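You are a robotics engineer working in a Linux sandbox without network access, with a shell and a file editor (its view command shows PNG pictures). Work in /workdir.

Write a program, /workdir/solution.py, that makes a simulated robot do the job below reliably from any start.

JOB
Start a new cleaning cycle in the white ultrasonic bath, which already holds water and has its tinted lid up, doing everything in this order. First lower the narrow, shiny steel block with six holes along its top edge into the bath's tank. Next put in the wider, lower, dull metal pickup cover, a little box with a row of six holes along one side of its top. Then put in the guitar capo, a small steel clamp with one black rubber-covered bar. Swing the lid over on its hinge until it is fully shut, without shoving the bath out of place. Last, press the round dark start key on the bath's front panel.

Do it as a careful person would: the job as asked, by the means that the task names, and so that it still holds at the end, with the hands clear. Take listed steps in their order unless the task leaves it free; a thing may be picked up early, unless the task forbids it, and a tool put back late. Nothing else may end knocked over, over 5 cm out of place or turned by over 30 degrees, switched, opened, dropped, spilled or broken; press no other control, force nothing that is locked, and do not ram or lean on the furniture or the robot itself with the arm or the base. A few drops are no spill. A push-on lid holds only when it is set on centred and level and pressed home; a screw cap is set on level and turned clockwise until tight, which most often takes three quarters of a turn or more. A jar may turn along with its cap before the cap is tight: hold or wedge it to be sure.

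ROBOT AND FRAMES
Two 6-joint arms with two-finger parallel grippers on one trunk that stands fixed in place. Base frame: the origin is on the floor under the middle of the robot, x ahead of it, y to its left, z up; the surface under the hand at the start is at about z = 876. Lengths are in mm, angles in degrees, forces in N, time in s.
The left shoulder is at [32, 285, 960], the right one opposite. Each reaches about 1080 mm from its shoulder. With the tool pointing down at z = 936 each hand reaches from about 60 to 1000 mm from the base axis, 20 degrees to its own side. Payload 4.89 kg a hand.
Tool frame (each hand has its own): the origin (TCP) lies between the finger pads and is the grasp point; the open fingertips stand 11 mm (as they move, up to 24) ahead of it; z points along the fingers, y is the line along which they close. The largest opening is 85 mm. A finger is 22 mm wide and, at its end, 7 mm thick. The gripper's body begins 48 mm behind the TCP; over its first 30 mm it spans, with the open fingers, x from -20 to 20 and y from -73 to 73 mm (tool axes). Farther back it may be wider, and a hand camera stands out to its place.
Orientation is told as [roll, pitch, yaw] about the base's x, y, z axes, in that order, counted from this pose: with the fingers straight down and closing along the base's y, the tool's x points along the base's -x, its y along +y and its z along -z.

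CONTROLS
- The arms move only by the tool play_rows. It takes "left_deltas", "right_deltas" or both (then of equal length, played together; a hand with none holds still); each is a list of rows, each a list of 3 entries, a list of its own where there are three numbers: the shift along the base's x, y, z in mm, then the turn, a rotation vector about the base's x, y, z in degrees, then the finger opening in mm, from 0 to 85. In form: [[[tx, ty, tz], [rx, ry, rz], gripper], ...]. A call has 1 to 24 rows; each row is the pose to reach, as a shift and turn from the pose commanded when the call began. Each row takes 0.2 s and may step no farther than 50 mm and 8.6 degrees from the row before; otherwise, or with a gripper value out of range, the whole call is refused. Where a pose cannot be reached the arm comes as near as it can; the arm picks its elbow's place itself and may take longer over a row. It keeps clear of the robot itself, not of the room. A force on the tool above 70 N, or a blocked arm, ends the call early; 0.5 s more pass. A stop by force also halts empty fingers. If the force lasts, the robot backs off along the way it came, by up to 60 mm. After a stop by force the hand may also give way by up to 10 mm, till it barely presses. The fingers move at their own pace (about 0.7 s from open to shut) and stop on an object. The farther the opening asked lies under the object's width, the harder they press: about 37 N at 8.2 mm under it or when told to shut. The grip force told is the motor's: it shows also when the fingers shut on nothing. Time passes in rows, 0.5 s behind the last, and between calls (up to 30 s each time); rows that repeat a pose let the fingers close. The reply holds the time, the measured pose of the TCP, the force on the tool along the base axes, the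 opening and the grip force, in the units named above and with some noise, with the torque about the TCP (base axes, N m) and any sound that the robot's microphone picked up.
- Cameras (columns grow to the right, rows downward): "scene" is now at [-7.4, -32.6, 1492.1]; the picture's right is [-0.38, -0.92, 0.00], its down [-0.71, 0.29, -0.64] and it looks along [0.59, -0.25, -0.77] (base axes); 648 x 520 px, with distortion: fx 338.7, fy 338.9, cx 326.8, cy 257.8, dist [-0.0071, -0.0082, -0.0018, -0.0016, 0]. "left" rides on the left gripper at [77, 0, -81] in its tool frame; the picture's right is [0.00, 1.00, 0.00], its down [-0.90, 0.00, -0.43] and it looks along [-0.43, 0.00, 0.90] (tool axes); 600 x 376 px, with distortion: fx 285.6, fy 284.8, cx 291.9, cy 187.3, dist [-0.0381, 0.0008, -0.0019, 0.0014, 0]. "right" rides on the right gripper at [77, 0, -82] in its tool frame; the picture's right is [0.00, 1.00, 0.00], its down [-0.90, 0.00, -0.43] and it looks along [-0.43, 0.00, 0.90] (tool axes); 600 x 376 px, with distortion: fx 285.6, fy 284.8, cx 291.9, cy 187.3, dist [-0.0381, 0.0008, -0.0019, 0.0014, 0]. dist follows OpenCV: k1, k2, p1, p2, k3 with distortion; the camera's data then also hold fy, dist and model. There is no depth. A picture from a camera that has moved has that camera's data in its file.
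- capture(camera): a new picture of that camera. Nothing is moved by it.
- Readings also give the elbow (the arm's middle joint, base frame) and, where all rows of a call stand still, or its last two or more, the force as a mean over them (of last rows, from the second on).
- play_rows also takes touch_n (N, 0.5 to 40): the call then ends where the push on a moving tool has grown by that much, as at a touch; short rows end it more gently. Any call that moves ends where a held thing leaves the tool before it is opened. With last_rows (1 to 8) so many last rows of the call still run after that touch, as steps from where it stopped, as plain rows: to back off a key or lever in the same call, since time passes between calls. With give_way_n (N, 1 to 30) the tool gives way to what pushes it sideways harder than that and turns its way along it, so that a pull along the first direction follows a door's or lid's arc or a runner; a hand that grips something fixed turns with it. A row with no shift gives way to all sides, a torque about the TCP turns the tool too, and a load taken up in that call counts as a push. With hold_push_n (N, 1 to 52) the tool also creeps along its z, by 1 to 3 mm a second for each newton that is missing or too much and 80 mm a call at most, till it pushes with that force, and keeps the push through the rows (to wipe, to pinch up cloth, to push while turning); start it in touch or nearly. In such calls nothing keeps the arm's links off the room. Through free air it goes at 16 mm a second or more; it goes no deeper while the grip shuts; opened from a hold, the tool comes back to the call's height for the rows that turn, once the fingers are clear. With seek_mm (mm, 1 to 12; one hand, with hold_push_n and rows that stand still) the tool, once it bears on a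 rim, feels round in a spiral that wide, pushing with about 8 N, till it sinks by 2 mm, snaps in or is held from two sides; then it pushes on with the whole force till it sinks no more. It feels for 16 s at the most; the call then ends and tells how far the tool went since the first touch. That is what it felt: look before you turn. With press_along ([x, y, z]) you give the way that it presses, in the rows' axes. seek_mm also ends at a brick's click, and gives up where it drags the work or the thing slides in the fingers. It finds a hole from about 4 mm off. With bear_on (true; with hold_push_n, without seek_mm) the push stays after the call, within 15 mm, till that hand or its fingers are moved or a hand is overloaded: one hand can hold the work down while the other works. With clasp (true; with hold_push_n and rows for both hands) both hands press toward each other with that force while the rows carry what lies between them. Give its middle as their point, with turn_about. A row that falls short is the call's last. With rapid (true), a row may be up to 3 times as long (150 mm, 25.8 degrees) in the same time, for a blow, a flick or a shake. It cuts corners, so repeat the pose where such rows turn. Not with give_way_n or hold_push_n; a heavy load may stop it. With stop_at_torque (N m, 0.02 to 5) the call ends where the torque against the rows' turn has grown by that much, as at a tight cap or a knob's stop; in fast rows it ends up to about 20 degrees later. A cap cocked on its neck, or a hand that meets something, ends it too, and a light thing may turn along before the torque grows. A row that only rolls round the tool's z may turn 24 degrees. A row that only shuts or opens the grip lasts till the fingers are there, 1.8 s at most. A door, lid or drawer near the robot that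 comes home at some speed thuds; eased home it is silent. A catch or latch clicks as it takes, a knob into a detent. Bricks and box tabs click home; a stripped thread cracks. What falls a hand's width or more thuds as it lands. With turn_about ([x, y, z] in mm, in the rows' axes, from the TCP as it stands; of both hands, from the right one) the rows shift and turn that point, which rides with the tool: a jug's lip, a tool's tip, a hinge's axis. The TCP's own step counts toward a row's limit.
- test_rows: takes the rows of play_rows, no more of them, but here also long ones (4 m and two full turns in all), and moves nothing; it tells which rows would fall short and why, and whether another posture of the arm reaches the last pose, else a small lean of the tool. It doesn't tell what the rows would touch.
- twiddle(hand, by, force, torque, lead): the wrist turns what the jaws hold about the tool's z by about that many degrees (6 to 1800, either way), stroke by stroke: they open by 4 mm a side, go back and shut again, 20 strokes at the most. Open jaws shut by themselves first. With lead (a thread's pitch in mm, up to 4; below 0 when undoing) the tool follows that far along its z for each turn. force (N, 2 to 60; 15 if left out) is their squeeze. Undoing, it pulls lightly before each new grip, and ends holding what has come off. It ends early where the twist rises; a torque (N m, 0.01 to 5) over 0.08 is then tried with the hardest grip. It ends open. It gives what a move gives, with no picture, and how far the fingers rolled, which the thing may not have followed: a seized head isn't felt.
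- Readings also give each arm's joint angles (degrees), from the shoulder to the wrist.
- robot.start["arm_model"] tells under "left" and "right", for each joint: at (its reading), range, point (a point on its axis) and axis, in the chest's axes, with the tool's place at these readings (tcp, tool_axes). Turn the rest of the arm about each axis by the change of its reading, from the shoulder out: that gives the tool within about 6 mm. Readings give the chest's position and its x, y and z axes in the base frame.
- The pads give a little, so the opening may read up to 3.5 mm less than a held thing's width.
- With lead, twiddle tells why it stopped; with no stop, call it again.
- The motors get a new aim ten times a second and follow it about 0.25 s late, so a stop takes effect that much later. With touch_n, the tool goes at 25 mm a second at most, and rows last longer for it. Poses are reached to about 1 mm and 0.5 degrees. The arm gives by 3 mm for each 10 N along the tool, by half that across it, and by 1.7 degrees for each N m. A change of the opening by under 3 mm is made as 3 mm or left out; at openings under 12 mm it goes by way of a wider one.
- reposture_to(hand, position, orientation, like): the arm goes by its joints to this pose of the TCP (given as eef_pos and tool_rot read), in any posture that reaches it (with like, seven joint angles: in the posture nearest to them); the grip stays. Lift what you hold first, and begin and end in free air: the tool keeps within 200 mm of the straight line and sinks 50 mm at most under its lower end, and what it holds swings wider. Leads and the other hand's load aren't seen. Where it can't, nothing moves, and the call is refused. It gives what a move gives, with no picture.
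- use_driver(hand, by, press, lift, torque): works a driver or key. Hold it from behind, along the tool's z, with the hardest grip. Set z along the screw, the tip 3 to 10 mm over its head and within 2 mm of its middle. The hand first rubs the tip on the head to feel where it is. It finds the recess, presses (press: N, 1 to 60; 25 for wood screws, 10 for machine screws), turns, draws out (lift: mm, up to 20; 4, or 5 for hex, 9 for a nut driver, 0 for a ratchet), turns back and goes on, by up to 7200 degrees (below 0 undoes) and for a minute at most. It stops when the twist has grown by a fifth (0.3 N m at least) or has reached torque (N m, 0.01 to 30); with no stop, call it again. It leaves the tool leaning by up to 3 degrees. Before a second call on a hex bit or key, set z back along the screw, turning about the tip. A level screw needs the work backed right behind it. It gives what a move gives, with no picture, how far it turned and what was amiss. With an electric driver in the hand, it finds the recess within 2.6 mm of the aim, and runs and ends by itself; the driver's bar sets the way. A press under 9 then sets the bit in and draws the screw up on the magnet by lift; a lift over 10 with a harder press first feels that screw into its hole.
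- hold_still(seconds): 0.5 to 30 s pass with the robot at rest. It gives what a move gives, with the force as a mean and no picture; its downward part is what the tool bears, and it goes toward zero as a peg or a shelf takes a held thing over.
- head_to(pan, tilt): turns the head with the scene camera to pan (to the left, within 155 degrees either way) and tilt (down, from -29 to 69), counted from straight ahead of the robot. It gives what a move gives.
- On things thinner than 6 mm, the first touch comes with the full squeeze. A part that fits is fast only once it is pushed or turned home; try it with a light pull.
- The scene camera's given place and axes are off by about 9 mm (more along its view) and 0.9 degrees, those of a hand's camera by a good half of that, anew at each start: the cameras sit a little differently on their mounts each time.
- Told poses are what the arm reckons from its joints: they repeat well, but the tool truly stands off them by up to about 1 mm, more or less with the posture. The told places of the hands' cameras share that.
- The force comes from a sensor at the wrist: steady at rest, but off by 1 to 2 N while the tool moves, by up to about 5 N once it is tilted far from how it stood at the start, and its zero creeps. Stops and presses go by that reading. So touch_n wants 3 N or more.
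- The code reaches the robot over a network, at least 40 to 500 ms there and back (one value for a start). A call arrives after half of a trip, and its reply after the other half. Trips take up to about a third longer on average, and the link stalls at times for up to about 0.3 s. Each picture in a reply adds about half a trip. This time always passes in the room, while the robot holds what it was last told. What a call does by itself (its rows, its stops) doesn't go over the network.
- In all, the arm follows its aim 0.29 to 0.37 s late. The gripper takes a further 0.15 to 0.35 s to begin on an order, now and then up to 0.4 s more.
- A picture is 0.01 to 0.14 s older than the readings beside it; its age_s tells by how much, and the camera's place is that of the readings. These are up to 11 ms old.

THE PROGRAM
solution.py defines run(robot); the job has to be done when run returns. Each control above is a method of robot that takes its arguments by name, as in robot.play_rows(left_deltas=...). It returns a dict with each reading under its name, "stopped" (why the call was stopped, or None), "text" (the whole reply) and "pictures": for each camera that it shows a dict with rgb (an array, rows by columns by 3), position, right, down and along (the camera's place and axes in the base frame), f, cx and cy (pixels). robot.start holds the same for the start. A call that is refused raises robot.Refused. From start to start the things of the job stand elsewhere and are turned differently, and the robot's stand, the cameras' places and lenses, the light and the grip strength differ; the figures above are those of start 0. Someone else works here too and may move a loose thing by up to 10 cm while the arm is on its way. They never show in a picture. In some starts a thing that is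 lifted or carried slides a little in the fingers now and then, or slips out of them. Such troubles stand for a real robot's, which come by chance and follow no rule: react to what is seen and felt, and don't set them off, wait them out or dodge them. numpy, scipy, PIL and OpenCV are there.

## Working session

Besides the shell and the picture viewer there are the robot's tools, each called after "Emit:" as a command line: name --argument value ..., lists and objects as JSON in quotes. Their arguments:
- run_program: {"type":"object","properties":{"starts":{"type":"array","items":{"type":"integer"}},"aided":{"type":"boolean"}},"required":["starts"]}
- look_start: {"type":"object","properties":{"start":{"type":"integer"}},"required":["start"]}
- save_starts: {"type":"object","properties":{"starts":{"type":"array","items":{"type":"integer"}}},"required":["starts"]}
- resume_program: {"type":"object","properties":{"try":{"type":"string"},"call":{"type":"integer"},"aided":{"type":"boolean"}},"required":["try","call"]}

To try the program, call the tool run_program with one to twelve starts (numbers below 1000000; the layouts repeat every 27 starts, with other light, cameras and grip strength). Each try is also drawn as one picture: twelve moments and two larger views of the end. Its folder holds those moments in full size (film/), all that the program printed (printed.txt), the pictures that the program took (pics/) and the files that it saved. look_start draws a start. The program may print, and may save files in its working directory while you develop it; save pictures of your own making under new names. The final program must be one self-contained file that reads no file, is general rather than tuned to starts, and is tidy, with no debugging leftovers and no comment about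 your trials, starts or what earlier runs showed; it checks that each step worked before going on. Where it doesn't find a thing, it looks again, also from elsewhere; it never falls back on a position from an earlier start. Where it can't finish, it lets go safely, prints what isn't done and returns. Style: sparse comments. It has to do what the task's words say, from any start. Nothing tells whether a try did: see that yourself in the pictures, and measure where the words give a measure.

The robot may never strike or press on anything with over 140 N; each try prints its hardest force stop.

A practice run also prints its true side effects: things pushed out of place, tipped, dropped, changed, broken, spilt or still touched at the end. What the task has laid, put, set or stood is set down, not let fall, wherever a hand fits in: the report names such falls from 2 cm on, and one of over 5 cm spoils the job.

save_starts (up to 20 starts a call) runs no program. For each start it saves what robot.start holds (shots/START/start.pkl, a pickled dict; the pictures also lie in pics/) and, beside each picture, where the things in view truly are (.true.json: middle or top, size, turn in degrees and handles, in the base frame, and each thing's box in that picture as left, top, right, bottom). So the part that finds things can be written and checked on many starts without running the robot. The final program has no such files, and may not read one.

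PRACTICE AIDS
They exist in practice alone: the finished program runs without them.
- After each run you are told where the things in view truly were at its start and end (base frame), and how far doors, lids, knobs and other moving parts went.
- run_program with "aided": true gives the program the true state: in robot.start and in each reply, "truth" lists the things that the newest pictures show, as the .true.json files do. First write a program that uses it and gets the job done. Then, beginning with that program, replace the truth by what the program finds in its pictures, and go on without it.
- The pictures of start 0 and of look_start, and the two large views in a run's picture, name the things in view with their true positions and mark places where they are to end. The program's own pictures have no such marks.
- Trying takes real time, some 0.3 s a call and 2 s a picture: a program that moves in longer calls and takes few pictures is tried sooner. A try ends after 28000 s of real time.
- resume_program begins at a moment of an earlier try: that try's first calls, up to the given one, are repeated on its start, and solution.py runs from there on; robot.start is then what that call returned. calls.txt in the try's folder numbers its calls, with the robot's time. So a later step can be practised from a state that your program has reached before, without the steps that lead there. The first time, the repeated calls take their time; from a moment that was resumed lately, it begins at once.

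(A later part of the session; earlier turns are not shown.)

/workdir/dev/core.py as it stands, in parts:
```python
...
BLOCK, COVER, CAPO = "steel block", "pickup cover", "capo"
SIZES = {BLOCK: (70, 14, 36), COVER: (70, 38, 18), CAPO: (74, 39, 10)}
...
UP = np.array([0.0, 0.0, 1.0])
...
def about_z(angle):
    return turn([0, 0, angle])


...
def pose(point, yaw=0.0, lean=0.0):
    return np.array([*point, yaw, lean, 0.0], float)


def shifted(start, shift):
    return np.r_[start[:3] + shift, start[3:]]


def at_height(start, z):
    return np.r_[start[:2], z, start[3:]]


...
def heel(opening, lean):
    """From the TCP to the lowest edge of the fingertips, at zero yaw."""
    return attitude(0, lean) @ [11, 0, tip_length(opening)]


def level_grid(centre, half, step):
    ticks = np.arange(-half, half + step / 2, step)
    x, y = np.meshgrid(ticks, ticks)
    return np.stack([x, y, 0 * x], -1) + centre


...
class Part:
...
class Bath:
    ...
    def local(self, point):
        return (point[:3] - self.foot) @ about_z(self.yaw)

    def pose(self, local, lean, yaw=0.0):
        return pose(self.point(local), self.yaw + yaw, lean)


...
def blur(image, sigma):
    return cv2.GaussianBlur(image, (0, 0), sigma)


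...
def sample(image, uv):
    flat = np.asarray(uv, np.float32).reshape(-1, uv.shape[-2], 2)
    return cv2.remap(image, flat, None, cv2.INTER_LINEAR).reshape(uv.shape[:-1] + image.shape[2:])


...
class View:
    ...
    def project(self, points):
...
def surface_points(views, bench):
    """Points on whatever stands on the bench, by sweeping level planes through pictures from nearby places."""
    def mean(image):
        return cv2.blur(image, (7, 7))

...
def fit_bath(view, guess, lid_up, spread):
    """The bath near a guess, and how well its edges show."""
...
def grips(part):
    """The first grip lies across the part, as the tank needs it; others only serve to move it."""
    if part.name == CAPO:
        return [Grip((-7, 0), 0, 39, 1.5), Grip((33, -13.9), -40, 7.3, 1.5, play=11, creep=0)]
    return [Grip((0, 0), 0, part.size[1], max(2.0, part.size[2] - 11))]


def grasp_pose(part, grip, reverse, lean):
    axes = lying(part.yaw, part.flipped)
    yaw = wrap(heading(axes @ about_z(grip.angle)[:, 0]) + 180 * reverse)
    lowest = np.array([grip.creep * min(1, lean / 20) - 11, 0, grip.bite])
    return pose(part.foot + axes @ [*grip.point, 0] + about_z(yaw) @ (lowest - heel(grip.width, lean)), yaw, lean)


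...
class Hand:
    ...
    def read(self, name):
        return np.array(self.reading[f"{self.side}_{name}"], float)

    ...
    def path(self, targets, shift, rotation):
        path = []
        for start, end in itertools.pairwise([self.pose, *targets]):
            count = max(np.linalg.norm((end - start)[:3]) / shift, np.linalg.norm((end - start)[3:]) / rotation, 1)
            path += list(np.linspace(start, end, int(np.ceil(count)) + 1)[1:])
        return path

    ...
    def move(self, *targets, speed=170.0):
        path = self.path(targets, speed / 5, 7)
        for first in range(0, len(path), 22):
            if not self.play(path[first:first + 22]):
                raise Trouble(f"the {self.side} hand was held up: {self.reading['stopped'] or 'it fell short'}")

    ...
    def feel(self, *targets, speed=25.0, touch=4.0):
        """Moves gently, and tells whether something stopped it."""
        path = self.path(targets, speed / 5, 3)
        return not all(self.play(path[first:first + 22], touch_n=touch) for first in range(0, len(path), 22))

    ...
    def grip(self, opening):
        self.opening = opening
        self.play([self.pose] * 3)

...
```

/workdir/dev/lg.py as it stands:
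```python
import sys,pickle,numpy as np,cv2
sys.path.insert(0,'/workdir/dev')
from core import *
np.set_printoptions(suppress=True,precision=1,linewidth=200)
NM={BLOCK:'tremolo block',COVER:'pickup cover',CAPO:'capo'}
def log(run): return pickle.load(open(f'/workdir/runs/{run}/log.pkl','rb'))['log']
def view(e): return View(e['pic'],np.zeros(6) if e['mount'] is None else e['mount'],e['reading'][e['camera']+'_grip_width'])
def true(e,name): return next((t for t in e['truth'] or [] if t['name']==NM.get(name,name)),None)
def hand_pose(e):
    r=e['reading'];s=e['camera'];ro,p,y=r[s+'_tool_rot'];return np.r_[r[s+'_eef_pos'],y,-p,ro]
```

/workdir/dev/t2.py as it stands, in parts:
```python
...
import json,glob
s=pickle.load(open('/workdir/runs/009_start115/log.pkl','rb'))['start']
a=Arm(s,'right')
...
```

View /workdir/v/a.jpg

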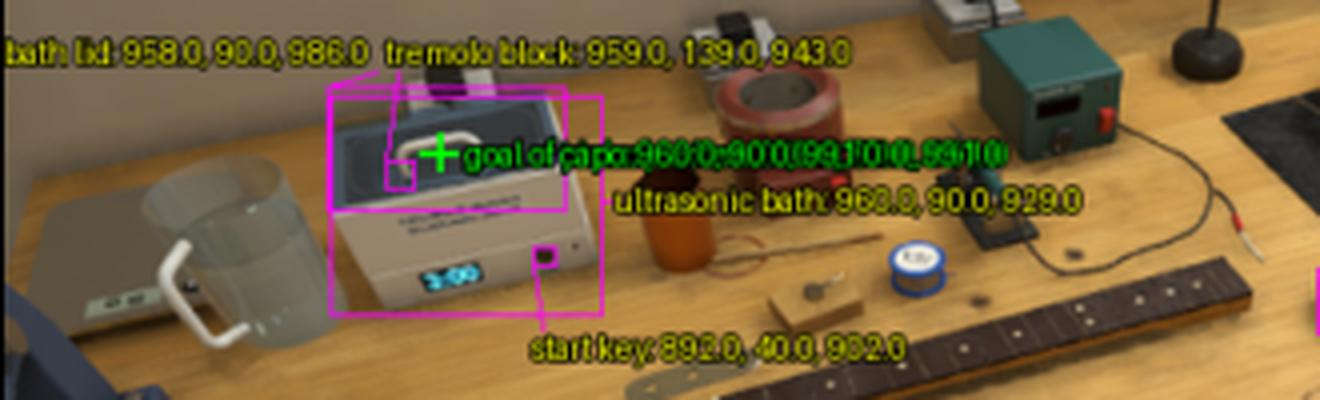

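```bash
cd /workdir && cat > dev/exp1.py <<'E'

def run(robot):
    np.set_printoptions(suppress=True, precision=1)
    h = Hand(robot, "left"); b = Bath(np.array([960., 40, 876]), 0)
    def probe(x, y, lean, opening):
        h.opening = opening
        h.move(b.pose([x, y, 140], lean), b.pose([x, y, 140], lean))
        t = h.feel(b.pose([x, y, 112], lean)) or h.feel(b.pose([x, y, 45 - heel(opening, lean)[2]], lean), speed=10, touch=3)
        p = b.local(h.pose); print(x, y, lean, opening, "tcp", p, "heel over floor", round(p[2] + heel(opening, lean)[2] - 49, 1), h.read("wrist_force"))
        h.move(at_height(h.pose, 876 + 140), speed=80)
    h.move(b.pose([-100, 0, 170], 33))
    for a in ((-20, 0, 33, 44), (-12, 0, 33, 44), (-4, 0, 33, 44), (-20, 0, 33, 0), (-10, 0, 33, 0), (-12, 0, 27, 44), (-20, 0, 27, 44),
              (0, 20, 31, 44), (0, 26, 31, 44), (0, 32, 31, 44), (0, 40, 31, 0), (0, 48, 31, 0), (0, 56, 31, 0), (0, 52, 31, 19)):
        probe(*a)
E
cat dev/core.py dev/exp1.py > solution.py; sed -n 18,22p runs/009_start119/calls.txt | cut -c1-100; sed -n 42,47p runs/008_start108/calls.txt | cut -c1-100
```

```text
18 23.5 s play_rows
19 23.6 s capture
20 26.5 s play_rows
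21 26.6 s capture
22 27.0 s test_rows
42 60.3 s play_rows
43 60.5 s capture
44 61.6 s play_rows
45 64.7 s play_rows
46 67.2 s play_rows
47 68.9 s play_rows
```

Emit:
resume_program --try "009_start119" --call 20

```text
start 119: the program ran to its end; ended at 145 s after 57 calls; force stops 0; side effects: none; picture: runs/010_start119/film.png
truly, at the start (base frame, mm): tremolo block middle [427.0, -255.0, 894.0], turned -78.0 degrees; ultrasonic bath middle [960.0, 40.0, 929.0], turned -90.0 degrees; pickup cover middle [345.0, 144.0, 885.0], turned -6.0 degrees; capo middle [517.0, -772.0, 885.0], turned 103.0 degrees; bath lid middle [1012.0, 40.0, 1052.0], turned to 75.0 degrees (shut 0.0, open 100.0); start key middle [892.0, -10.0, 902.0], slid to -0.0 (shut 0.0, open 2.0); oiling tin middle [590.0, 150.0, 882.0], turned -90.0 degrees; fourth tuning key middle [577.0, 20.0, 886.0], turned to -0.0 degrees (shut 0.0, open 360.0); fifth tuning key middle [577.0, -16.0, 886.0], turned to -0.0 degrees (shut 0.0, open 360.0); sixth tuning key middle [577.0, -52.0, 886.0], turned to -0.0 degrees (shut 0.0, open 360.0); press lever middle [784.0, 318.0, 1142.0], turned to -0.0 degrees (shut 0.0, open 110.0); press ram middle [720.0, 350.0, 1012.0], slid to 0.0 (shut 0.0, open 24.0); third tuning key middle [683.0, 20.0, 886.0], turned to 0.0 degrees (shut 0.0, open 360.0); second tuning key middle [683.0, -16.0, 886.0], turned to 0.0 degrees (shut 0.0, open 360.0); fret middle [730.0, 200.0, 900.0], slid to 0.0 (shut 0.0, open 2.0); fretting test block middle [730.0, 200.0, 888.0], turned -90.0 degrees
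truly, at the end (base frame, mm): tremolo block middle [427.0, -255.0, 894.0], turned -78.0 degrees; ultrasonic bath middle [960.0, 40.0, 929.0], turned -90.0 degrees; pickup cover middle [345.0, 144.0, 885.0], turned -6.0 degrees; capo middle [517.0, -772.0, 885.0], turned 103.0 degrees; bath lid middle [1012.0, 40.0, 1052.0], turned to 74.6 degrees (shut 0.0, open 100.0); start key middle [892.0, -10.0, 902.0], slid to -0.0 (shut 0.0, open 2.0); water jug middle [902.0, 221.0, 941.0], turned -30.0 degrees; ultrasonic bath plug middle [1170.0, 40.0, 928.0], turned -90.0 degrees; hide glue cup middle [880.0, -130.0, 913.0], turned -90.0 degrees; fret middle [730.0, 200.0, 900.0], slid to 0.0 (shut 0.0, open 2.0); fretting test block middle [730.0, 200.0, 888.0], turned -90.0 degrees; kitchen scale middle [1060.0, 340.0, 885.0], turned -90.0 degrees; press lever middle [784.0, 318.0, 1142.0], turned to -0.0 degrees (shut 0.0, open 110.0); third tuning key middle [683.0, 20.0, 886.0], turned to 0.0 degrees (shut 0.0, open 360.0); second tuning key middle [683.0, -16.0, 886.0], turned to 0.0 degrees (shut 0.0, open 360.0); first tuning key middle [683.0, -52.0, 886.0], turned to 0.0 degrees (shut 0.0, open 360.0)
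truly, parts that move: bath lid turns from 0 (shut) to 100 (open) degrees: 75 at the start, 74.6 to 75 on the way, 74.6 at the end; start key slides from 0 (shut) to 2 (open) mm: -0 at the start, -0 to -0 on the way, -0 at the end; fourth tuning key turns from 0 (shut) to 360 (open) degrees: -0 at the start, -0 to -0 on the way, -0 at the end; fifth tuning key turns from 0 (shut) to 360 (open) degrees: -0 at the start, -0 to -0 on the way, -0 at the end; sixth tuning key turns from 0 (shut) to 360 (open) degrees: -0 at the start, -0 to -0 on the way, -0 at the end; press lever turns from 0 (shut) to 110 (open) degrees: -0 at the start, -0 to -0 on the way, -0 at the end; press ram slides from 0 (shut) to 24 (open) mm: 0 at the start, 0 to 0 on the way, 0 at the end; third tuning key turns from 0 (shut) to 360 (open) degrees: 0 at the start, 0 to 0 on the way, 0 at the end
-20 0 33 44 tcp [-19.5  -0.2  88.9] heel over floor 16.0 [0.3 0.4 0.8]
-12 0 33 44 tcp [-11.9  -0.1  79.3] heel over floor 6.4 [-0.2  0.1  0.4]
-4 0 33 44 tcp [-4.2  0.3 73.7] heel over floor 0.8 [-0.3  0.4  1.2]
-20 0 33 0 tcp [-19.6  -0.3  85.4] heel over floor 10.8 [1.2 0.1 0.5]
-10 0 33 0 tcp [-9.6 -0.1 76.4] heel over floor 1.8 [ 0.5 -0.2  0.8]
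-12 0 27 44 tcp [-12.2   0.1  73.8] heel over floor 0.7 [-0.4  0.7  0.8]
-20 0 27 44 tcp [-20.2   0.1  82.1] heel over floor 9.0 [ 0.6  0.  -0.1]
0 20 31 44 tcp [-0.3 20.2 87.7] heel over floor 14.7 [ 0.1 -0.4  1.3]
0 26 31 44 tcp [ 0.  26.  91.5] heel over floor 18.5 [-0.1  0.1  1.6]
0 32 31 44 tcp [-0.3 32.2 91.9] heel over floor 18.9 [0.3 0.5 1. ]
0 40 31 0 tcp [-0.2 40.3 87.1] heel over floor 12.4 [ 0.1 -0.2  0.8]
0 48 31 0 tcp [ 0.  48.1 93.4] heel over floor 18.7 [-0.5 -0.3  1.3]
0 56 31 0 tcp [ 0.  56.5 94.1] heel over floor 19.4 [-0.3  0.6  1.5]
0 52 31 19 tcp [-0.2 51.8 96.7] heel over floor 21.8 [-0.2 -0.3  1.1]
```

```bash
cd /workdir && cat > dev/exp1.py <<'E'

def run(robot):
    np.set_printoptions(suppress=True, precision=1)
    h = Hand(robot, "left"); top = h.pose
    h.grip(24); print(h.reading["text"][-200:])
    h.grip(24); print([t for t in h.reading["truth"] if "block" in t["name"]][0])
    h.feel(at_height(top, 975.3))
    h.grip(0); print(h.read("grip_width"))
    h.move(shifted(h.pose, 15 * UP), speed=40)
    h.feel(shifted(h.pose, -25 * UP), speed=8, touch=3)
    h.grip(19)
    h.move(at_height(h.pose, 1020), speed=60)
    h.move(shifted(h.pose, [-150, 0, 100]))
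E
cat dev/core.py dev/exp1.py > solution.py
```

```text
(no output)
```

Emit:
resume_program --try "008_start108" --call 44 --aided true

```text
start 108: the program ran to its end; ended at 79 s after 9 calls; force stops 0; side effects: trem block was dropped, not set down; tremolo block was let fall 6 cm into its place; picture: runs/011_start108/film.png
truly, at the start (base frame, mm): tremolo block middle [361.0, 127.0, 894.0], turned -58.0 degrees; ultrasonic bath middle [960.0, 90.0, 929.0], turned -90.0 degrees; pickup cover middle [513.0, -59.0, 885.0], turned -120.0 degrees; capo middle [472.0, -778.0, 885.0], turned 54.0 degrees; bath lid middle [1012.0, 90.0, 1052.0], turned to 75.0 degrees (shut 0.0, open 100.0); start key middle [892.0, 40.0, 902.0], slid to -0.0 (shut 0.0, open 2.0); oiling tin middle [590.0, 200.0, 882.0], turned -90.0 degrees; fourth tuning key middle [577.0, 70.0, 886.0], turned to -0.0 degrees (shut 0.0, open 360.0); fifth tuning key middle [577.0, 34.0, 886.0], turned to -0.0 degrees (shut 0.0, open 360.0); press lever middle [784.0, 368.0, 1142.0], turned to -0.0 degrees (shut 0.0, open 110.0); sixth tuning key middle [577.0, -2.0, 886.0], turned to -0.0 degrees (shut 0.0, open 360.0); press ram middle [720.0, 400.0, 1012.0], slid to 0.0 (shut 0.0, open 24.0); third tuning key middle [683.0, 70.0, 886.0], turned to 0.0 degrees (shut 0.0, open 360.0); second tuning key middle [683.0, 34.0, 886.0], turned to 0.0 degrees (shut 0.0, open 360.0); fret middle [730.0, 250.0, 900.0], slid to 0.0 (shut 0.0, open 2.0)
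truly, at the end (base frame, mm): tremolo block middle [968.0, 144.0, 943.0], turned -12.0 degrees; ultrasonic bath middle [960.0, 90.0, 929.0], turned -90.0 degrees; pickup cover middle [513.0, -59.0, 885.0], turned -120.0 degrees; capo middle [472.0, -778.0, 885.0], turned 54.0 degrees; bath lid middle [1012.0, 90.0, 1052.0], turned to 74.8 degrees (shut 0.0, open 100.0); start key middle [892.0, 40.0, 902.0], slid to -0.0 (shut 0.0, open 2.0); press lever middle [784.0, 368.0, 1142.0], turned to -0.0 degrees (shut 0.0, open 110.0); water jug middle [902.0, 271.0, 941.0], turned -30.0 degrees; fret middle [730.0, 250.0, 900.0], slid to 0.0 (shut 0.0, open 2.0); fretting test block middle [730.0, 250.0, 888.0], turned -90.0 degrees; third tuning key middle [683.0, 70.0, 886.0], turned to 0.0 degrees (shut 0.0, open 360.0); second tuning key middle [683.0, 34.0, 886.0], turned to 0.0 degrees (shut 0.0, open 360.0); press ram middle [720.0, 400.0, 1012.0], slid to 0.0 (shut 0.0, open 24.0); first tuning key middle [683.0, -2.0, 886.0], turned to 0.0 degrees (shut 0.0, open 360.0); hide glue cup middle [880.0, -80.0, 913.0], turned -90.0 degrees; control plate middle [710.0, -50.0, 877.0], turned -86.0 degrees
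truly, parts that move: bath lid turns from 0 (shut) to 100 (open) degrees: 75 at the start, 74.8 to 75 on the way, 74.8 at the end; start key slides from 0 (shut) to 2 (open) mm: -0 at the start, -0 to -0 on the way, -0 at the end; fourth tuning key turns from 0 (shut) to 360 (open) degrees: -0 at the start, -0 to -0 on the way, -0 at the end; fifth tuning key turns from 0 (shut) to 360 (open) degrees: -0 at the start, -0 to -0 on the way, -0 at the end; press lever turns from 0 (shut) to 110 (open) degrees: -0 at the start, -0 to -0 on the way, -0 at the end; sixth tuning key turns from 0 (shut) to 360 (open) degrees: -0 at the start, -0 to -0 on the way, -0 at the end; press ram slides from 0 (shut) to 24 (open) mm: 0 at the start, 0 to 0 on the way, 0 at the end; third tuning key turns from 0 (shut) to 360 (open) degrees: 0 at the start, 0 to 0 on the way, 0 at the end
 1351.9]
left joints allow a turn about the tool's z of: [180.0, -160.0]
chest position: [0.0, 0.2, 960.0]
chest axes: [[1.0, 0.0, 0.0], [0.0, 1.0, 0.0], [0.0, 0.0, 1.0]]
head pan, tilt: [-23.2, 49.5]
{'name': 'tremolo block', 'centre': [968.0, 144.0, 943.0], 'size': [70.0, 14.0, 36.0], 'yaw': -12.0, 'tilt': 0, 'foot_top_z': [925.0, 961.0]}
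0.0
```

```bash
cd /workdir && cat > dev/exp1.py <<'E'

def run(robot):
    np.set_printoptions(suppress=True, precision=1)
    h = Hand(robot, "left"); h.opening = 0
    h.move(shifted(h.pose, [0, -48, 0]))
    h.grip(36); h.grip(36); t = [t for t in h.reading["truth"] if "block" in t["name"]][0]; print(t)
    part = Part(BLOCK, np.array([*t["centre"][:2], 925.]), t["yaw"], SIZES[BLOCK])
    g = grasp_pose(part, grips(part)[0], False, 27)
    h.move(at_height(g, h.pose[2]))
    h.feel(g)
    h.grip(0); print(h.read("grip_width"))
    h.move(shifted(h.pose, 15 * UP), speed=40)
    h.feel(shifted(h.pose, -25 * UP), speed=8, touch=3)
    h.grip(19)
    h.move(at_height(h.pose, 1020), speed=60)
    h.move(shifted(h.pose, [-150, 0, 100]))
E
cat dev/core.py dev/exp1.py > solution.py
```

```text
(no output)
```

Emit:
resume_program --try "008_start108" --call 44 --aided true

```text
start 108: the program ran to its end; ended at 82 s after 11 calls; force stops 0; side effects: tremolo block was let fall 5 cm into its place; picture: runs/012_start108/film.png
truly, at the start (base frame, mm): tremolo block middle [361.0, 127.0, 894.0], turned -58.0 degrees; ultrasonic bath middle [960.0, 90.0, 929.0], turned -90.0 degrees; pickup cover middle [513.0, -59.0, 885.0], turned -120.0 degrees; capo middle [472.0, -778.0, 885.0], turned 54.0 degrees; bath lid middle [1012.0, 90.0, 1052.0], turned to 75.0 degrees (shut 0.0, open 100.0); start key middle [892.0, 40.0, 902.0], slid to -0.0 (shut 0.0, open 2.0); oiling tin middle [590.0, 200.0, 882.0], turned -90.0 degrees; fourth tuning key middle [577.0, 70.0, 886.0], turned to -0.0 degrees (shut 0.0, open 360.0); fifth tuning key middle [577.0, 34.0, 886.0], turned to -0.0 degrees (shut 0.0, open 360.0); press lever middle [784.0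, 368.0, 1142.0], turned to -0.0 degrees (shut 0.0, open 110.0); sixth tuning key middle [577.0, -2.0, 886.0], turned to -0.0 degrees (shut 0.0, open 360.0); press ram middle [720.0, 400.0, 1012.0], slid to 0.0 (shut 0.0, open 24.0); third tuning key middle [683.0, 70.0, 886.0], turned to 0.0 degrees (shut 0.0, open 360.0); second tuning key middle [683.0, 34.0, 886.0], turned to 0.0 degrees (shut 0.0, open 360.0); fret middle [730.0, 250.0, 900.0], slid to 0.0 (shut 0.0, open 2.0)
truly, at the end (base frame, mm): tremolo block middle [960.0, 88.0, 943.0], turned -4.0 degrees; ultrasonic bath middle [960.0, 90.0, 929.0], turned -90.0 degrees; pickup cover middle [513.0, -59.0, 885.0], turned -120.0 degrees; capo middle [472.0, -778.0, 885.0], turned 54.0 degrees; bath lid middle [1012.0, 90.0, 1052.0], turned to 74.8 degrees (shut 0.0, open 100.0); start key middle [892.0, 40.0, 902.0], slid to -0.0 (shut 0.0, open 2.0); third tuning key middle [683.0, 70.0, 886.0], turned to 0.0 degrees (shut 0.0, open 360.0); second tuning key middle [683.0, 34.0, 886.0], turned to 0.0 degrees (shut 0.0, open 360.0); first tuning key middle [683.0, -2.0, 886.0], turned to 0.0 degrees (shut 0.0, open 360.0); water jug middle [902.0, 271.0, 941.0], turned -30.0 degrees; press lever middle [784.0, 368.0, 1142.0], turned to -0.0 degrees (shut 0.0, open 110.0); hide glue cup middle [880.0, -80.0, 913.0], turned -90.0 degrees; fret middle [730.0, 250.0, 900.0], slid to 0.0 (shut 0.0, open 2.0); fretting test block middle [730.0, 250.0, 888.0], turned -90.0 degrees; control plate middle [710.0, -50.0, 877.0], turned -86.0 degrees; fourth tuning key middle [577.0, 70.0, 886.0], turned to -0.0 degrees (shut 0.0, open 360.0)
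truly, parts that move: bath lid turns from 0 (shut) to 100 (open) degrees: 75 at the start, 74.8 to 75 on the way, 74.8 at the end; start key slides from 0 (shut) to 2 (open) mm: -0 at the start, -0 to -0 on the way, -0 at the end; fourth tuning key turns from 0 (shut) to 360 (open) degrees: -0 at the start, -0 to -0 on the way, -0 at the end; fifth tuning key turns from 0 (shut) to 360 (open) degrees: -0 at the start, -0 to -0 on the way, -0 at the end; press lever turns from 0 (shut) to 110 (open) degrees: -0 at the start, -0 to -0 on the way, -0 at the end; sixth tuning key turns from 0 (shut) to 360 (open) degrees: -0 at the start, -0 to -0 on the way, -0 at the end; press ram slides from 0 (shut) to 24 (open) mm: 0 at the start, 0 to 0 on the way, 0 at the end; third tuning key turns from 0 (shut) to 360 (open) degrees: 0 at the start, 0 to 0 on the way, 0 at the end
{'name': 'tremolo block', 'centre': [960.0, 88.0, 943.0], 'size': [70.0, 14.0, 36.0], 'yaw': -4.0, 'tilt': 0, 'foot_top_z': [925.0, 961.0]}
14.0
```

```bash
cd /workdir && cat > dev/exp1.py <<'E'

def run(robot):
    np.set_printoptions(suppress=True, precision=1)
    h = Hand(robot, "left"); h.opening = 0
    h.move(shifted(h.pose, [0, -48, 15])); top = h.pose
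    h.grip(36); h.grip(36); t = [t for t in h.reading["truth"] if "block" in t["name"]][0]; print(t)
    part = Part(BLOCK, np.array([*t["centre"][:2], 925.]), t["yaw"], SIZES[BLOCK])
    g = grasp_pose(part, grips(part)[0], False, 27)
    h.move(at_height(g, h.pose[2]))
    h.feel(g)
    h.grip(0); print(h.read("grip_width"))
    h.move(top, speed=40); h.move(shifted(top, [-150, 0, 0])); h.move(top)
    h.feel(at_height(top, 985))
    h.feel(shifted(h.pose, -25 * UP), speed=8, touch=3)
    h.grip(19)
    h.move(at_height(h.pose, 1020), speed=60)
    h.move(shifted(h.pose, [-150, 0, 100]))
E
cat dev/core.py dev/exp1.py > solution.py
```

```text
(no output)
```

Emit:
resume_program --try "008_start108" --call 44 --aided true

```text
start 108: the program ran to its end; ended at 92 s after 14 calls; force stops 0; side effects: trem block was dropped, not set down; tremolo block was let fall 8 cm into its place; picture: runs/013_start108/film.png
truly, at the start (base frame, mm): tremolo block middle [361.0, 127.0, 894.0], turned -58.0 degrees; ultrasonic bath middle [960.0, 90.0, 929.0], turned -90.0 degrees; pickup cover middle [513.0, -59.0, 885.0], turned -120.0 degrees; capo middle [472.0, -778.0, 885.0], turned 54.0 degrees; bath lid middle [1012.0, 90.0, 1052.0], turned to 75.0 degrees (shut 0.0, open 100.0); start key middle [892.0, 40.0, 902.0], slid to -0.0 (shut 0.0, open 2.0); oiling tin middle [590.0, 200.0, 882.0], turned -90.0 degrees; fourth tuning key middle [577.0, 70.0, 886.0], turned to -0.0 degrees (shut 0.0, open 360.0); fifth tuning key middle [577.0, 34.0, 886.0], turned to -0.0 degrees (shut 0.0, open 360.0); press lever middle [784.0, 368.0, 1142.0], turned to -0.0 degrees (shut 0.0, open 110.0); sixth tuning key middle [577.0, -2.0, 886.0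], turned to -0.0 degrees (shut 0.0, open 360.0); press ram middle [720.0, 400.0, 1012.0], slid to 0.0 (shut 0.0, open 24.0); third tuning key middle [683.0, 70.0, 886.0], turned to 0.0 degrees (shut 0.0, open 360.0); second tuning key middle [683.0, 34.0, 886.0], turned to 0.0 degrees (shut 0.0, open 360.0); fret middle [730.0, 250.0, 900.0], slid to 0.0 (shut 0.0, open 2.0)
truly, at the end (base frame, mm): tremolo block middle [956.0, 101.0, 932.0], turned 14.0 degrees; ultrasonic bath middle [960.0, 90.0, 929.0], turned -90.0 degrees; pickup cover middle [513.0, -59.0, 885.0], turned -120.0 degrees; capo middle [472.0, -778.0, 885.0], turned 54.0 degrees; bath lid middle [1012.0, 90.0, 1052.0], turned to 74.9 degrees (shut 0.0, open 100.0); start key middle [892.0, 40.0, 902.0], slid to -0.0 (shut 0.0, open 2.0); third tuning key middle [683.0, 70.0, 886.0], turned to 0.0 degrees (shut 0.0, open 360.0); second tuning key middle [683.0, 34.0, 886.0], turned to 0.0 degrees (shut 0.0, open 360.0); water jug middle [902.0, 271.0, 941.0], turned -30.0 degrees; first tuning key middle [683.0, -2.0, 886.0], turned to 0.0 degrees (shut 0.0, open 360.0); press lever middle [784.0, 368.0, 1142.0], turned to -0.0 degrees (shut 0.0, open 110.0); fret middle [730.0, 250.0, 900.0], slid to 0.0 (shut 0.0, open 2.0); hide glue cup middle [880.0, -80.0, 913.0], turned -90.0 degrees; fretting test block middle [730.0, 250.0, 888.0], turned -90.0 degrees; control plate middle [710.0, -50.0, 877.0], turned -86.0 degrees; fourth tuning key middle [577.0, 70.0, 886.0], turned to -0.0 degrees (shut 0.0, open 360.0)
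truly, parts that move: bath lid turns from 0 (shut) to 100 (open) degrees: 75 at the start, 74.9 to 75 on the way, 74.9 at the end; start key slides from 0 (shut) to 2 (open) mm: -0 at the start, -0 to -0 on the way, -0 at the end; fourth tuning key turns from 0 (shut) to 360 (open) degrees: -0 at the start, -0 to -0 on the way, -0 at the end; fifth tuning key turns from 0 (shut) to 360 (open) degrees: -0 at the start, -0 to -0 on the way, -0 at the end; press lever turns from 0 (shut) to 110 (open) degrees: -0 at the start, -0 to -0 on the way, -0 at the end; sixth tuning key turns from 0 (shut) to 360 (open) degrees: -0 at the start, -0 to -0 on the way, -0 at the end; press ram slides from 0 (shut) to 24 (open) mm: 0 at the start, 0 to 0 on the way, 0 at the end; third tuning key turns from 0 (shut) to 360 (open) degrees: 0 at the start, 0 to 0 on the way, 0 at the end
{'name': 'tremolo block', 'centre': [962.0, 72.0, 932.0], 'size': [70.0, 14.0, 36.0], 'yaw': 14.0, 'tilt': 90, 'foot_top_z': [925.0, 939.0]}
0.0
```

```bash
cd /workdir && sed -i 's/\[0, -48, 15\]/[0, -48, 0]/' dev/exp1.py && cat dev/core.py dev/exp1.py > solution.py
```

```text
(no output)
```

Emit:
resume_program --try "008_start108" --call 44 --aided true

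```text
start 108: the program ran to its end; ended at 89 s after 14 calls; force stops 0; side effects: tremolo block was let fall 5 cm into its place; picture: runs/014_start108/film.png
truly, at the start (base frame, mm): tremolo block middle [361.0, 127.0, 894.0], turned -58.0 degrees; ultrasonic bath middle [960.0, 90.0, 929.0], turned -90.0 degrees; pickup cover middle [513.0, -59.0, 885.0], turned -120.0 degrees; capo middle [472.0, -778.0, 885.0], turned 54.0 degrees; bath lid middle [1012.0, 90.0, 1052.0], turned to 75.0 degrees (shut 0.0, open 100.0); start key middle [892.0, 40.0, 902.0], slid to -0.0 (shut 0.0, open 2.0); oiling tin middle [590.0, 200.0, 882.0], turned -90.0 degrees; fourth tuning key middle [577.0, 70.0, 886.0], turned to -0.0 degrees (shut 0.0, open 360.0); fifth tuning key middle [577.0, 34.0, 886.0], turned to -0.0 degrees (shut 0.0, open 360.0); press lever middle [784.0, 368.0, 1142.0], turned to -0.0 degrees (shut 0.0, open 110.0); sixth tuning key middle [577.0, -2.0, 886.0], turned to -0.0 degrees (shut 0.0, open 360.0); press ram middle [720.0, 400.0, 1012.0], slid to 0.0 (shut 0.0, open 24.0); third tuning key middle [683.0, 70.0, 886.0], turned to 0.0 degrees (shut 0.0, open 360.0); second tuning key middle [683.0, 34.0, 886.0], turned to 0.0 degrees (shut 0.0, open 360.0); fret middle [730.0, 250.0, 900.0], slid to 0.0 (shut 0.0, open 2.0)
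truly, at the end (base frame, mm): tremolo block middle [960.0, 90.0, 943.0], turned 0.0 degrees; ultrasonic bath middle [960.0, 90.0, 929.0], turned -90.0 degrees; pickup cover middle [513.0, -59.0, 885.0], turned -120.0 degrees; capo middle [472.0, -778.0, 885.0], turned 54.0 degrees; bath lid middle [1012.0, 90.0, 1052.0], turned to 74.9 degrees (shut 0.0, open 100.0); start key middle [892.0, 40.0, 902.0], slid to -0.0 (shut 0.0, open 2.0); third tuning key middle [683.0, 70.0, 886.0], turned to 0.0 degrees (shut 0.0, open 360.0); second tuning key middle [683.0, 34.0, 886.0], turned to 0.0 degrees (shut 0.0, open 360.0); water jug middle [902.0, 271.0, 941.0], turned -30.0 degrees; press lever middle [784.0, 368.0, 1142.0], turned to -0.0 degrees (shut 0.0, open 110.0); first tuning key middle [683.0, -2.0, 886.0], turned to 0.0 degrees (shut 0.0, open 360.0); fret middle [730.0, 250.0, 900.0], slid to 0.0 (shut 0.0, open 2.0); hide glue cup middle [880.0, -80.0, 913.0], turned -90.0 degrees; fretting test block middle [730.0, 250.0, 888.0], turned -90.0 degrees; control plate middle [710.0, -50.0, 877.0], turned -86.0 degrees; fourth tuning key middle [577.0, 70.0, 886.0], turned to -0.0 degrees (shut 0.0, open 360.0)
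truly, parts that move: bath lid turns from 0 (shut) to 100 (open) degrees: 75 at the start, 74.9 to 75 on the way, 74.9 at the end; start key slides from 0 (shut) to 2 (open) mm: -0 at the start, -0 to -0 on the way, -0 at the end; fourth tuning key turns from 0 (shut) to 360 (open) degrees: -0 at the start, -0 to -0 on the way, -0 at the end; fifth tuning key turns from 0 (shut) to 360 (open) degrees: -0 at the start, -0 to -0 on the way, -0 at the end; press lever turns from 0 (shut) to 110 (open) degrees: -0 at the start, -0 to -0 on the way, -0 at the end; sixth tuning key turns from 0 (shut) to 360 (open) degrees: -0 at the start, -0 to -0 on the way, -0 at the end; press ram slides from 0 (shut) to 24 (open) mm: 0 at the start, 0 to 0 on the way, 0 at the end; third tuning key turns from 0 (shut) to 360 (open) degrees: 0 at the start, 0 to 0 on the way, 0 at the end
{'name': 'tremolo block', 'centre': [960.0, 88.0, 943.0], 'size': [70.0, 14.0, 36.0], 'yaw': -4.0, 'tilt': 0, 'foot_top_z': [925.0, 961.0]}
14.0
```

```bash
cd /workdir && cat > dev/t3.py <<'E'
from lg import *
ims=[]
for run in ('008_start108','009_start115','009_start116','009_start123'):
    L=log(run); e=[e for e in L if e['tag']=='search_bath<load'][0]
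    v=view(e); b=[e for e in L if e['bath']][-1]['bath']
    g=level_grid(np.array([650,b['foot'][1]-50,876.]),400,1.0)
    im=np.ascontiguousarray(sample(v.rgb,v.project(g)).astype(np.uint8)[...,::-1].transpose(1,0,2)[::-1,::-1])
    for k in range(0,801,100):
        cv2.putText(im,str(1050-k),(2,k),0,.5,(255,255,0),1); cv2.putText(im,str(int(350-k)),(k-15,790),0,.5,(255,255,0),1)
        cv2.line(im,(k,0),(k,800),(255,255,255),1) if k in(300,400) else None
    ims.append(im)
cv2.imwrite('/workdir/v/a.jpg',cv2.resize(np.vstack([np.hstack(ims[:2]),np.hstack(ims[2:])]),None,fx=.85,fy=.85))
E
cd dev; python t3.py
```

```text
(no output)
```

View /workdir/v/a.jpg

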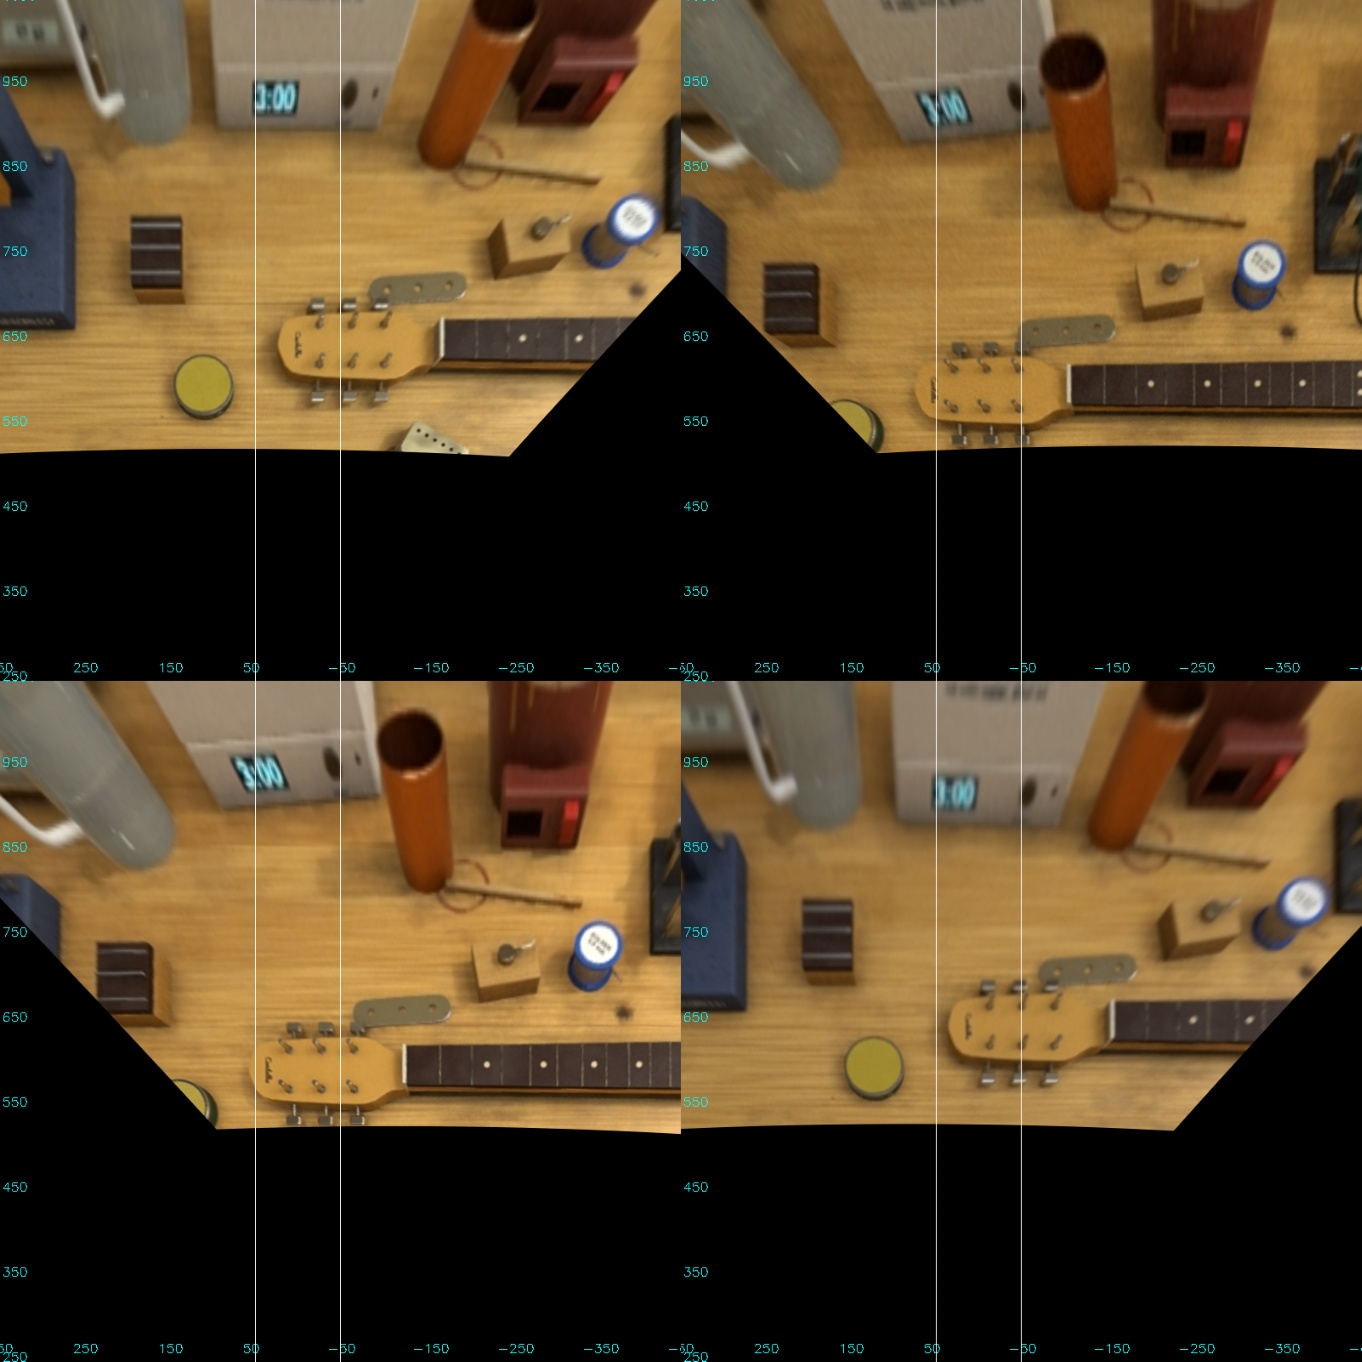

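```bash
cd /workdir && cat > dev/t4.py <<'E'
from lg import *
import glob,os
def tank_map(v,b):
    g=level_grid(np.array([0,0,62.]),70,1.0)[:,70+12:70+46]
    t=np.log(sample(blur(v.rgb,0.8),v.project(g@about_z(b.yaw).T+b.foot))+12)
    return t
ims=[]
for run in sorted(glob.glob('/workdir/runs/00[89]*')):
    run=os.path.basename(run); L=log(run); prev=None; out=[]; row=[]
    for e in L:
        if e['tag'].startswith('overview'):
            v=view(e); m,b=fit_bath(v,Bath(**e['bath']),True,(0,0,0)); t=tank_map(v,b)
            if prev is not None:
                d=t-prev; d-=np.median(d,axis=(0,1)); a=np.abs(d).max(2)
                out.append(f"{e['tag'][9:13]} m{m:.2f} {(a>.12).mean():.3f} {(a>.2).mean():.3f}"); row.append(np.clip(a*600,0,255))
            prev=t
    print(run,' | '.join(out))
    row+= [np.zeros((141,34))]*(3-len(row)); ims.append(np.hstack(row))
cv2.imwrite('/workdir/v/a.jpg',cv2.resize(np.hstack(ims),None,fx=1,fy=1))
L=log('008_start108'); V=[view(e) for e in L[25:28]]
P=surface_points(V,876); P=P[P[:,2]>880]
im=np.zeros((600,600,3),np.uint8)
g=level_grid(np.array([750,90,876.]),299.5,1.0)
im=np.ascontiguousarray(sample(V[0].rgb,V[0].project(g)).astype(np.uint8)[...,::-1])
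for p in P: cv2.circle(im,(int(p[0]-450),int(p[1]+210)),1,(255,0,0) if p[2]<884 else (0,255,0) if p[2]<900 else (0,0,255),-1)
cv2.imwrite('/workdir/v/b.jpg',im)
E
cd dev; python t4.py
```

```text
008_start108 load m0.95 0.228 0.102 | load m0.95 0.124 0.088 | shut m0.95 0.003 0.001
008_start111 load m0.94 0.259 0.137 | load m0.94 0.220 0.113 | shut m0.94 0.026 0.004
009_start112 load m0.95 0.258 0.130 | load m0.95 0.236 0.164 | shut m0.95 0.004 0.001
009_start113 load m0.94 0.251 0.136 | load m0.94 0.257 0.146 | shut m0.93 0.019 0.002
009_start114 load m0.95 0.247 0.124 | load m0.94 0.347 0.211 | shut m0.94 0.023 0.004
009_start115 load m0.96 0.226 0.086
009_start116 
009_start117 load m0.94 0.242 0.117 | load m0.94 0.170 0.106 | shut m0.94 0.004 0.002
009_start118 
009_start119 load m0.93 0.273 0.131 | load m0.95 0.250 0.176 | shut m0.92 0.049 0.010
009_start120 load m0.92 0.257 0.126
009_start121 load m0.95 0.212 0.095
009_start122 load m0.95 0.245 0.089 | load m0.95 0.192 0.101 | shut m0.95 0.030 0.004
009_start123 load m0.92 0.270 0.142 | load m0.91 0.176 0.091 | shut m0.92 0.020 0.003[ WARN:0@2.605] global loadsave.cpp:1063 imwrite_ Unsupported depth image for selected encoder is fallbacked to CV_8U.
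```

View /workdir/v/b.jpg

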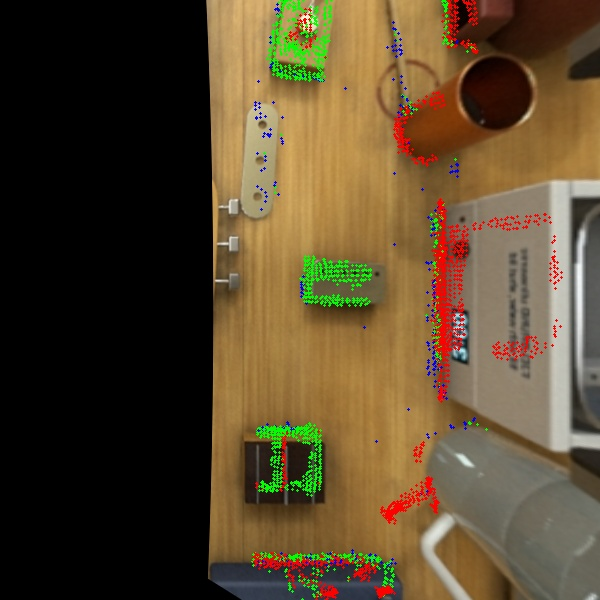

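```bash
cd /workdir && cat > dev/t5.py <<'E'
from lg import *
import glob,os
for run in sorted(glob.glob('/workdir/runs/00[89]*')):
    run=os.path.basename(run); L=log(run); out=[]; seen=set()
    for e in L:
        if e['tag']=='sight_bath<lower' and e['held']:
            b=Bath(**e['bath']); hp=hand_pose(e); nm=e['held']['part']['name']
            if b.local(hp)[0]>-100 or nm in seen: continue
            seen.add(nm); v=view(e)
            size=np.array(e['held']['part']['size'])
            C=np.array(list(itertools.product((-.5,.5),(-.5,.5),(0,1))))*(size+[8,8,3])-[0,0,2]
            C=(C+e['held']['offset'])@about_z(hp[3]).T+hp[:3]
            cv2.fillConvexPoly(v.clear,cv2.convexHull(v.project(C).astype(np.int32)),0)
            m,f=fit_bath(v,b,True,(4,4,0)); t=true(e,'ultrasonic bath')
            bad=max(fit_bath(v,Bath(b.foot+d,b.yaw),True,(4,4,0))[0] for d in ([25,0,0],[-25,0,0],[0,25,0],[0,-25,0],[0,-50,0],[30,40,0]))
            out.append(f"{nm[:4]} {m:.2f} bad {bad:.2f} {f.foot[:2]-t['centre'][:2]} {f.yaw-t['yaw']-90:.1f}")
    print(run[-3:],' | '.join(out))
E
cd dev; python t5.py
```

```text
108 stee 0.64 bad 0.22 [-0.4  0.4] -0.4 | pick 0.30 bad 0.16 [-0.1  0.7] 0.5 | capo 0.30 bad 0.20 [-0.3  0.3] -0.4
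111 stee 0.63 bad 0.22 [0.5 0.3] -0.4 | pick 0.21 bad 0.15 [0.1 0.9] -0.3 | capo 0.18 bad 0.17 [0.4 0.5] -0.2
112 stee 0.58 bad 0.19 [-0.1 -1.1] -0.1 | pick 0.21 bad 0.14 [ 0.5 -0.5] 0.3 | capo 0.28 bad 0.21 [ 0.4 -1.1] -0.2
113 stee 0.61 bad 0.23 [ 1.1 -2.3] -0.3 | pick 0.17 bad 0.15 [ 1.5 -0.8] 2.4 | capo 0.21 bad 0.18 [ 0.1 -1.4] 1.0
114 stee 0.71 bad 0.25 [ 0.4 -2. ] -0.1 | pick 0.26 bad 0.16 [ 0.4 -1.2] 0.5 | capo 0.26 bad 0.17 [ 0.3 -1.5] 0.5
115 stee 0.61 bad 0.24 [1.7 1.2] -0.2 | pick 0.31 bad 0.16 [1.  1.7] 0.8
116 stee 0.51 bad 0.22 [ 2.  -0.3] -0.1 | pick 0.21 bad 0.12 [4.5 3.7] 2.0
117 stee 0.59 bad 0.20 [ 0.7 -1.4] -0.4 | pick 0.20 bad 0.16 [ 1.2 -0.3] 1.8 | capo 0.19 bad 0.16 [ 1.7 -1.3] -0.3
118 stee 0.61 bad 0.18 [ 2.4 -2.3] -0.5 | pick 0.21 bad 0.16 [ 2.7 -1.1] 0.7
119 stee 0.80 bad 0.32 [ 2.4 -1.7] -0.3 | pick 0.39 bad 0.15 [ 0.5 -0.4] -0.1 | capo 0.37 bad 0.16 [ 0.7 -1.2] 0.5
120 stee 0.49 bad 0.19 [0. 1.] -0.1 | pick 0.22 bad 0.16 [1.2 3.5] 1.7 | capo 0.21 bad 0.16 [0.5 1.7] 0.2
121 stee 0.76 bad 0.25 [ 0.3 -0.1] -0.2 | pick 0.54 bad 0.18 [0.2 0.1] 0.0 | capo 0.57 bad 0.22 [0.1 0.5] 0.3
122 stee 0.61 bad 0.21 [-0.3 -0.1] -0.2 | pick 0.27 bad 0.14 [-0.5  0.2] -0.5 | capo 0.23 bad 0.15 [0.  0.3] 0.6
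123 stee 0.59 bad 0.23 [ 1.2 -1.7] -0.3 | pick 0.26 bad 0.14 [ 0.9 -1.1] -0.6 | capo 0.20 bad 0.15 [ 1.2 -1.5] -0.6
```

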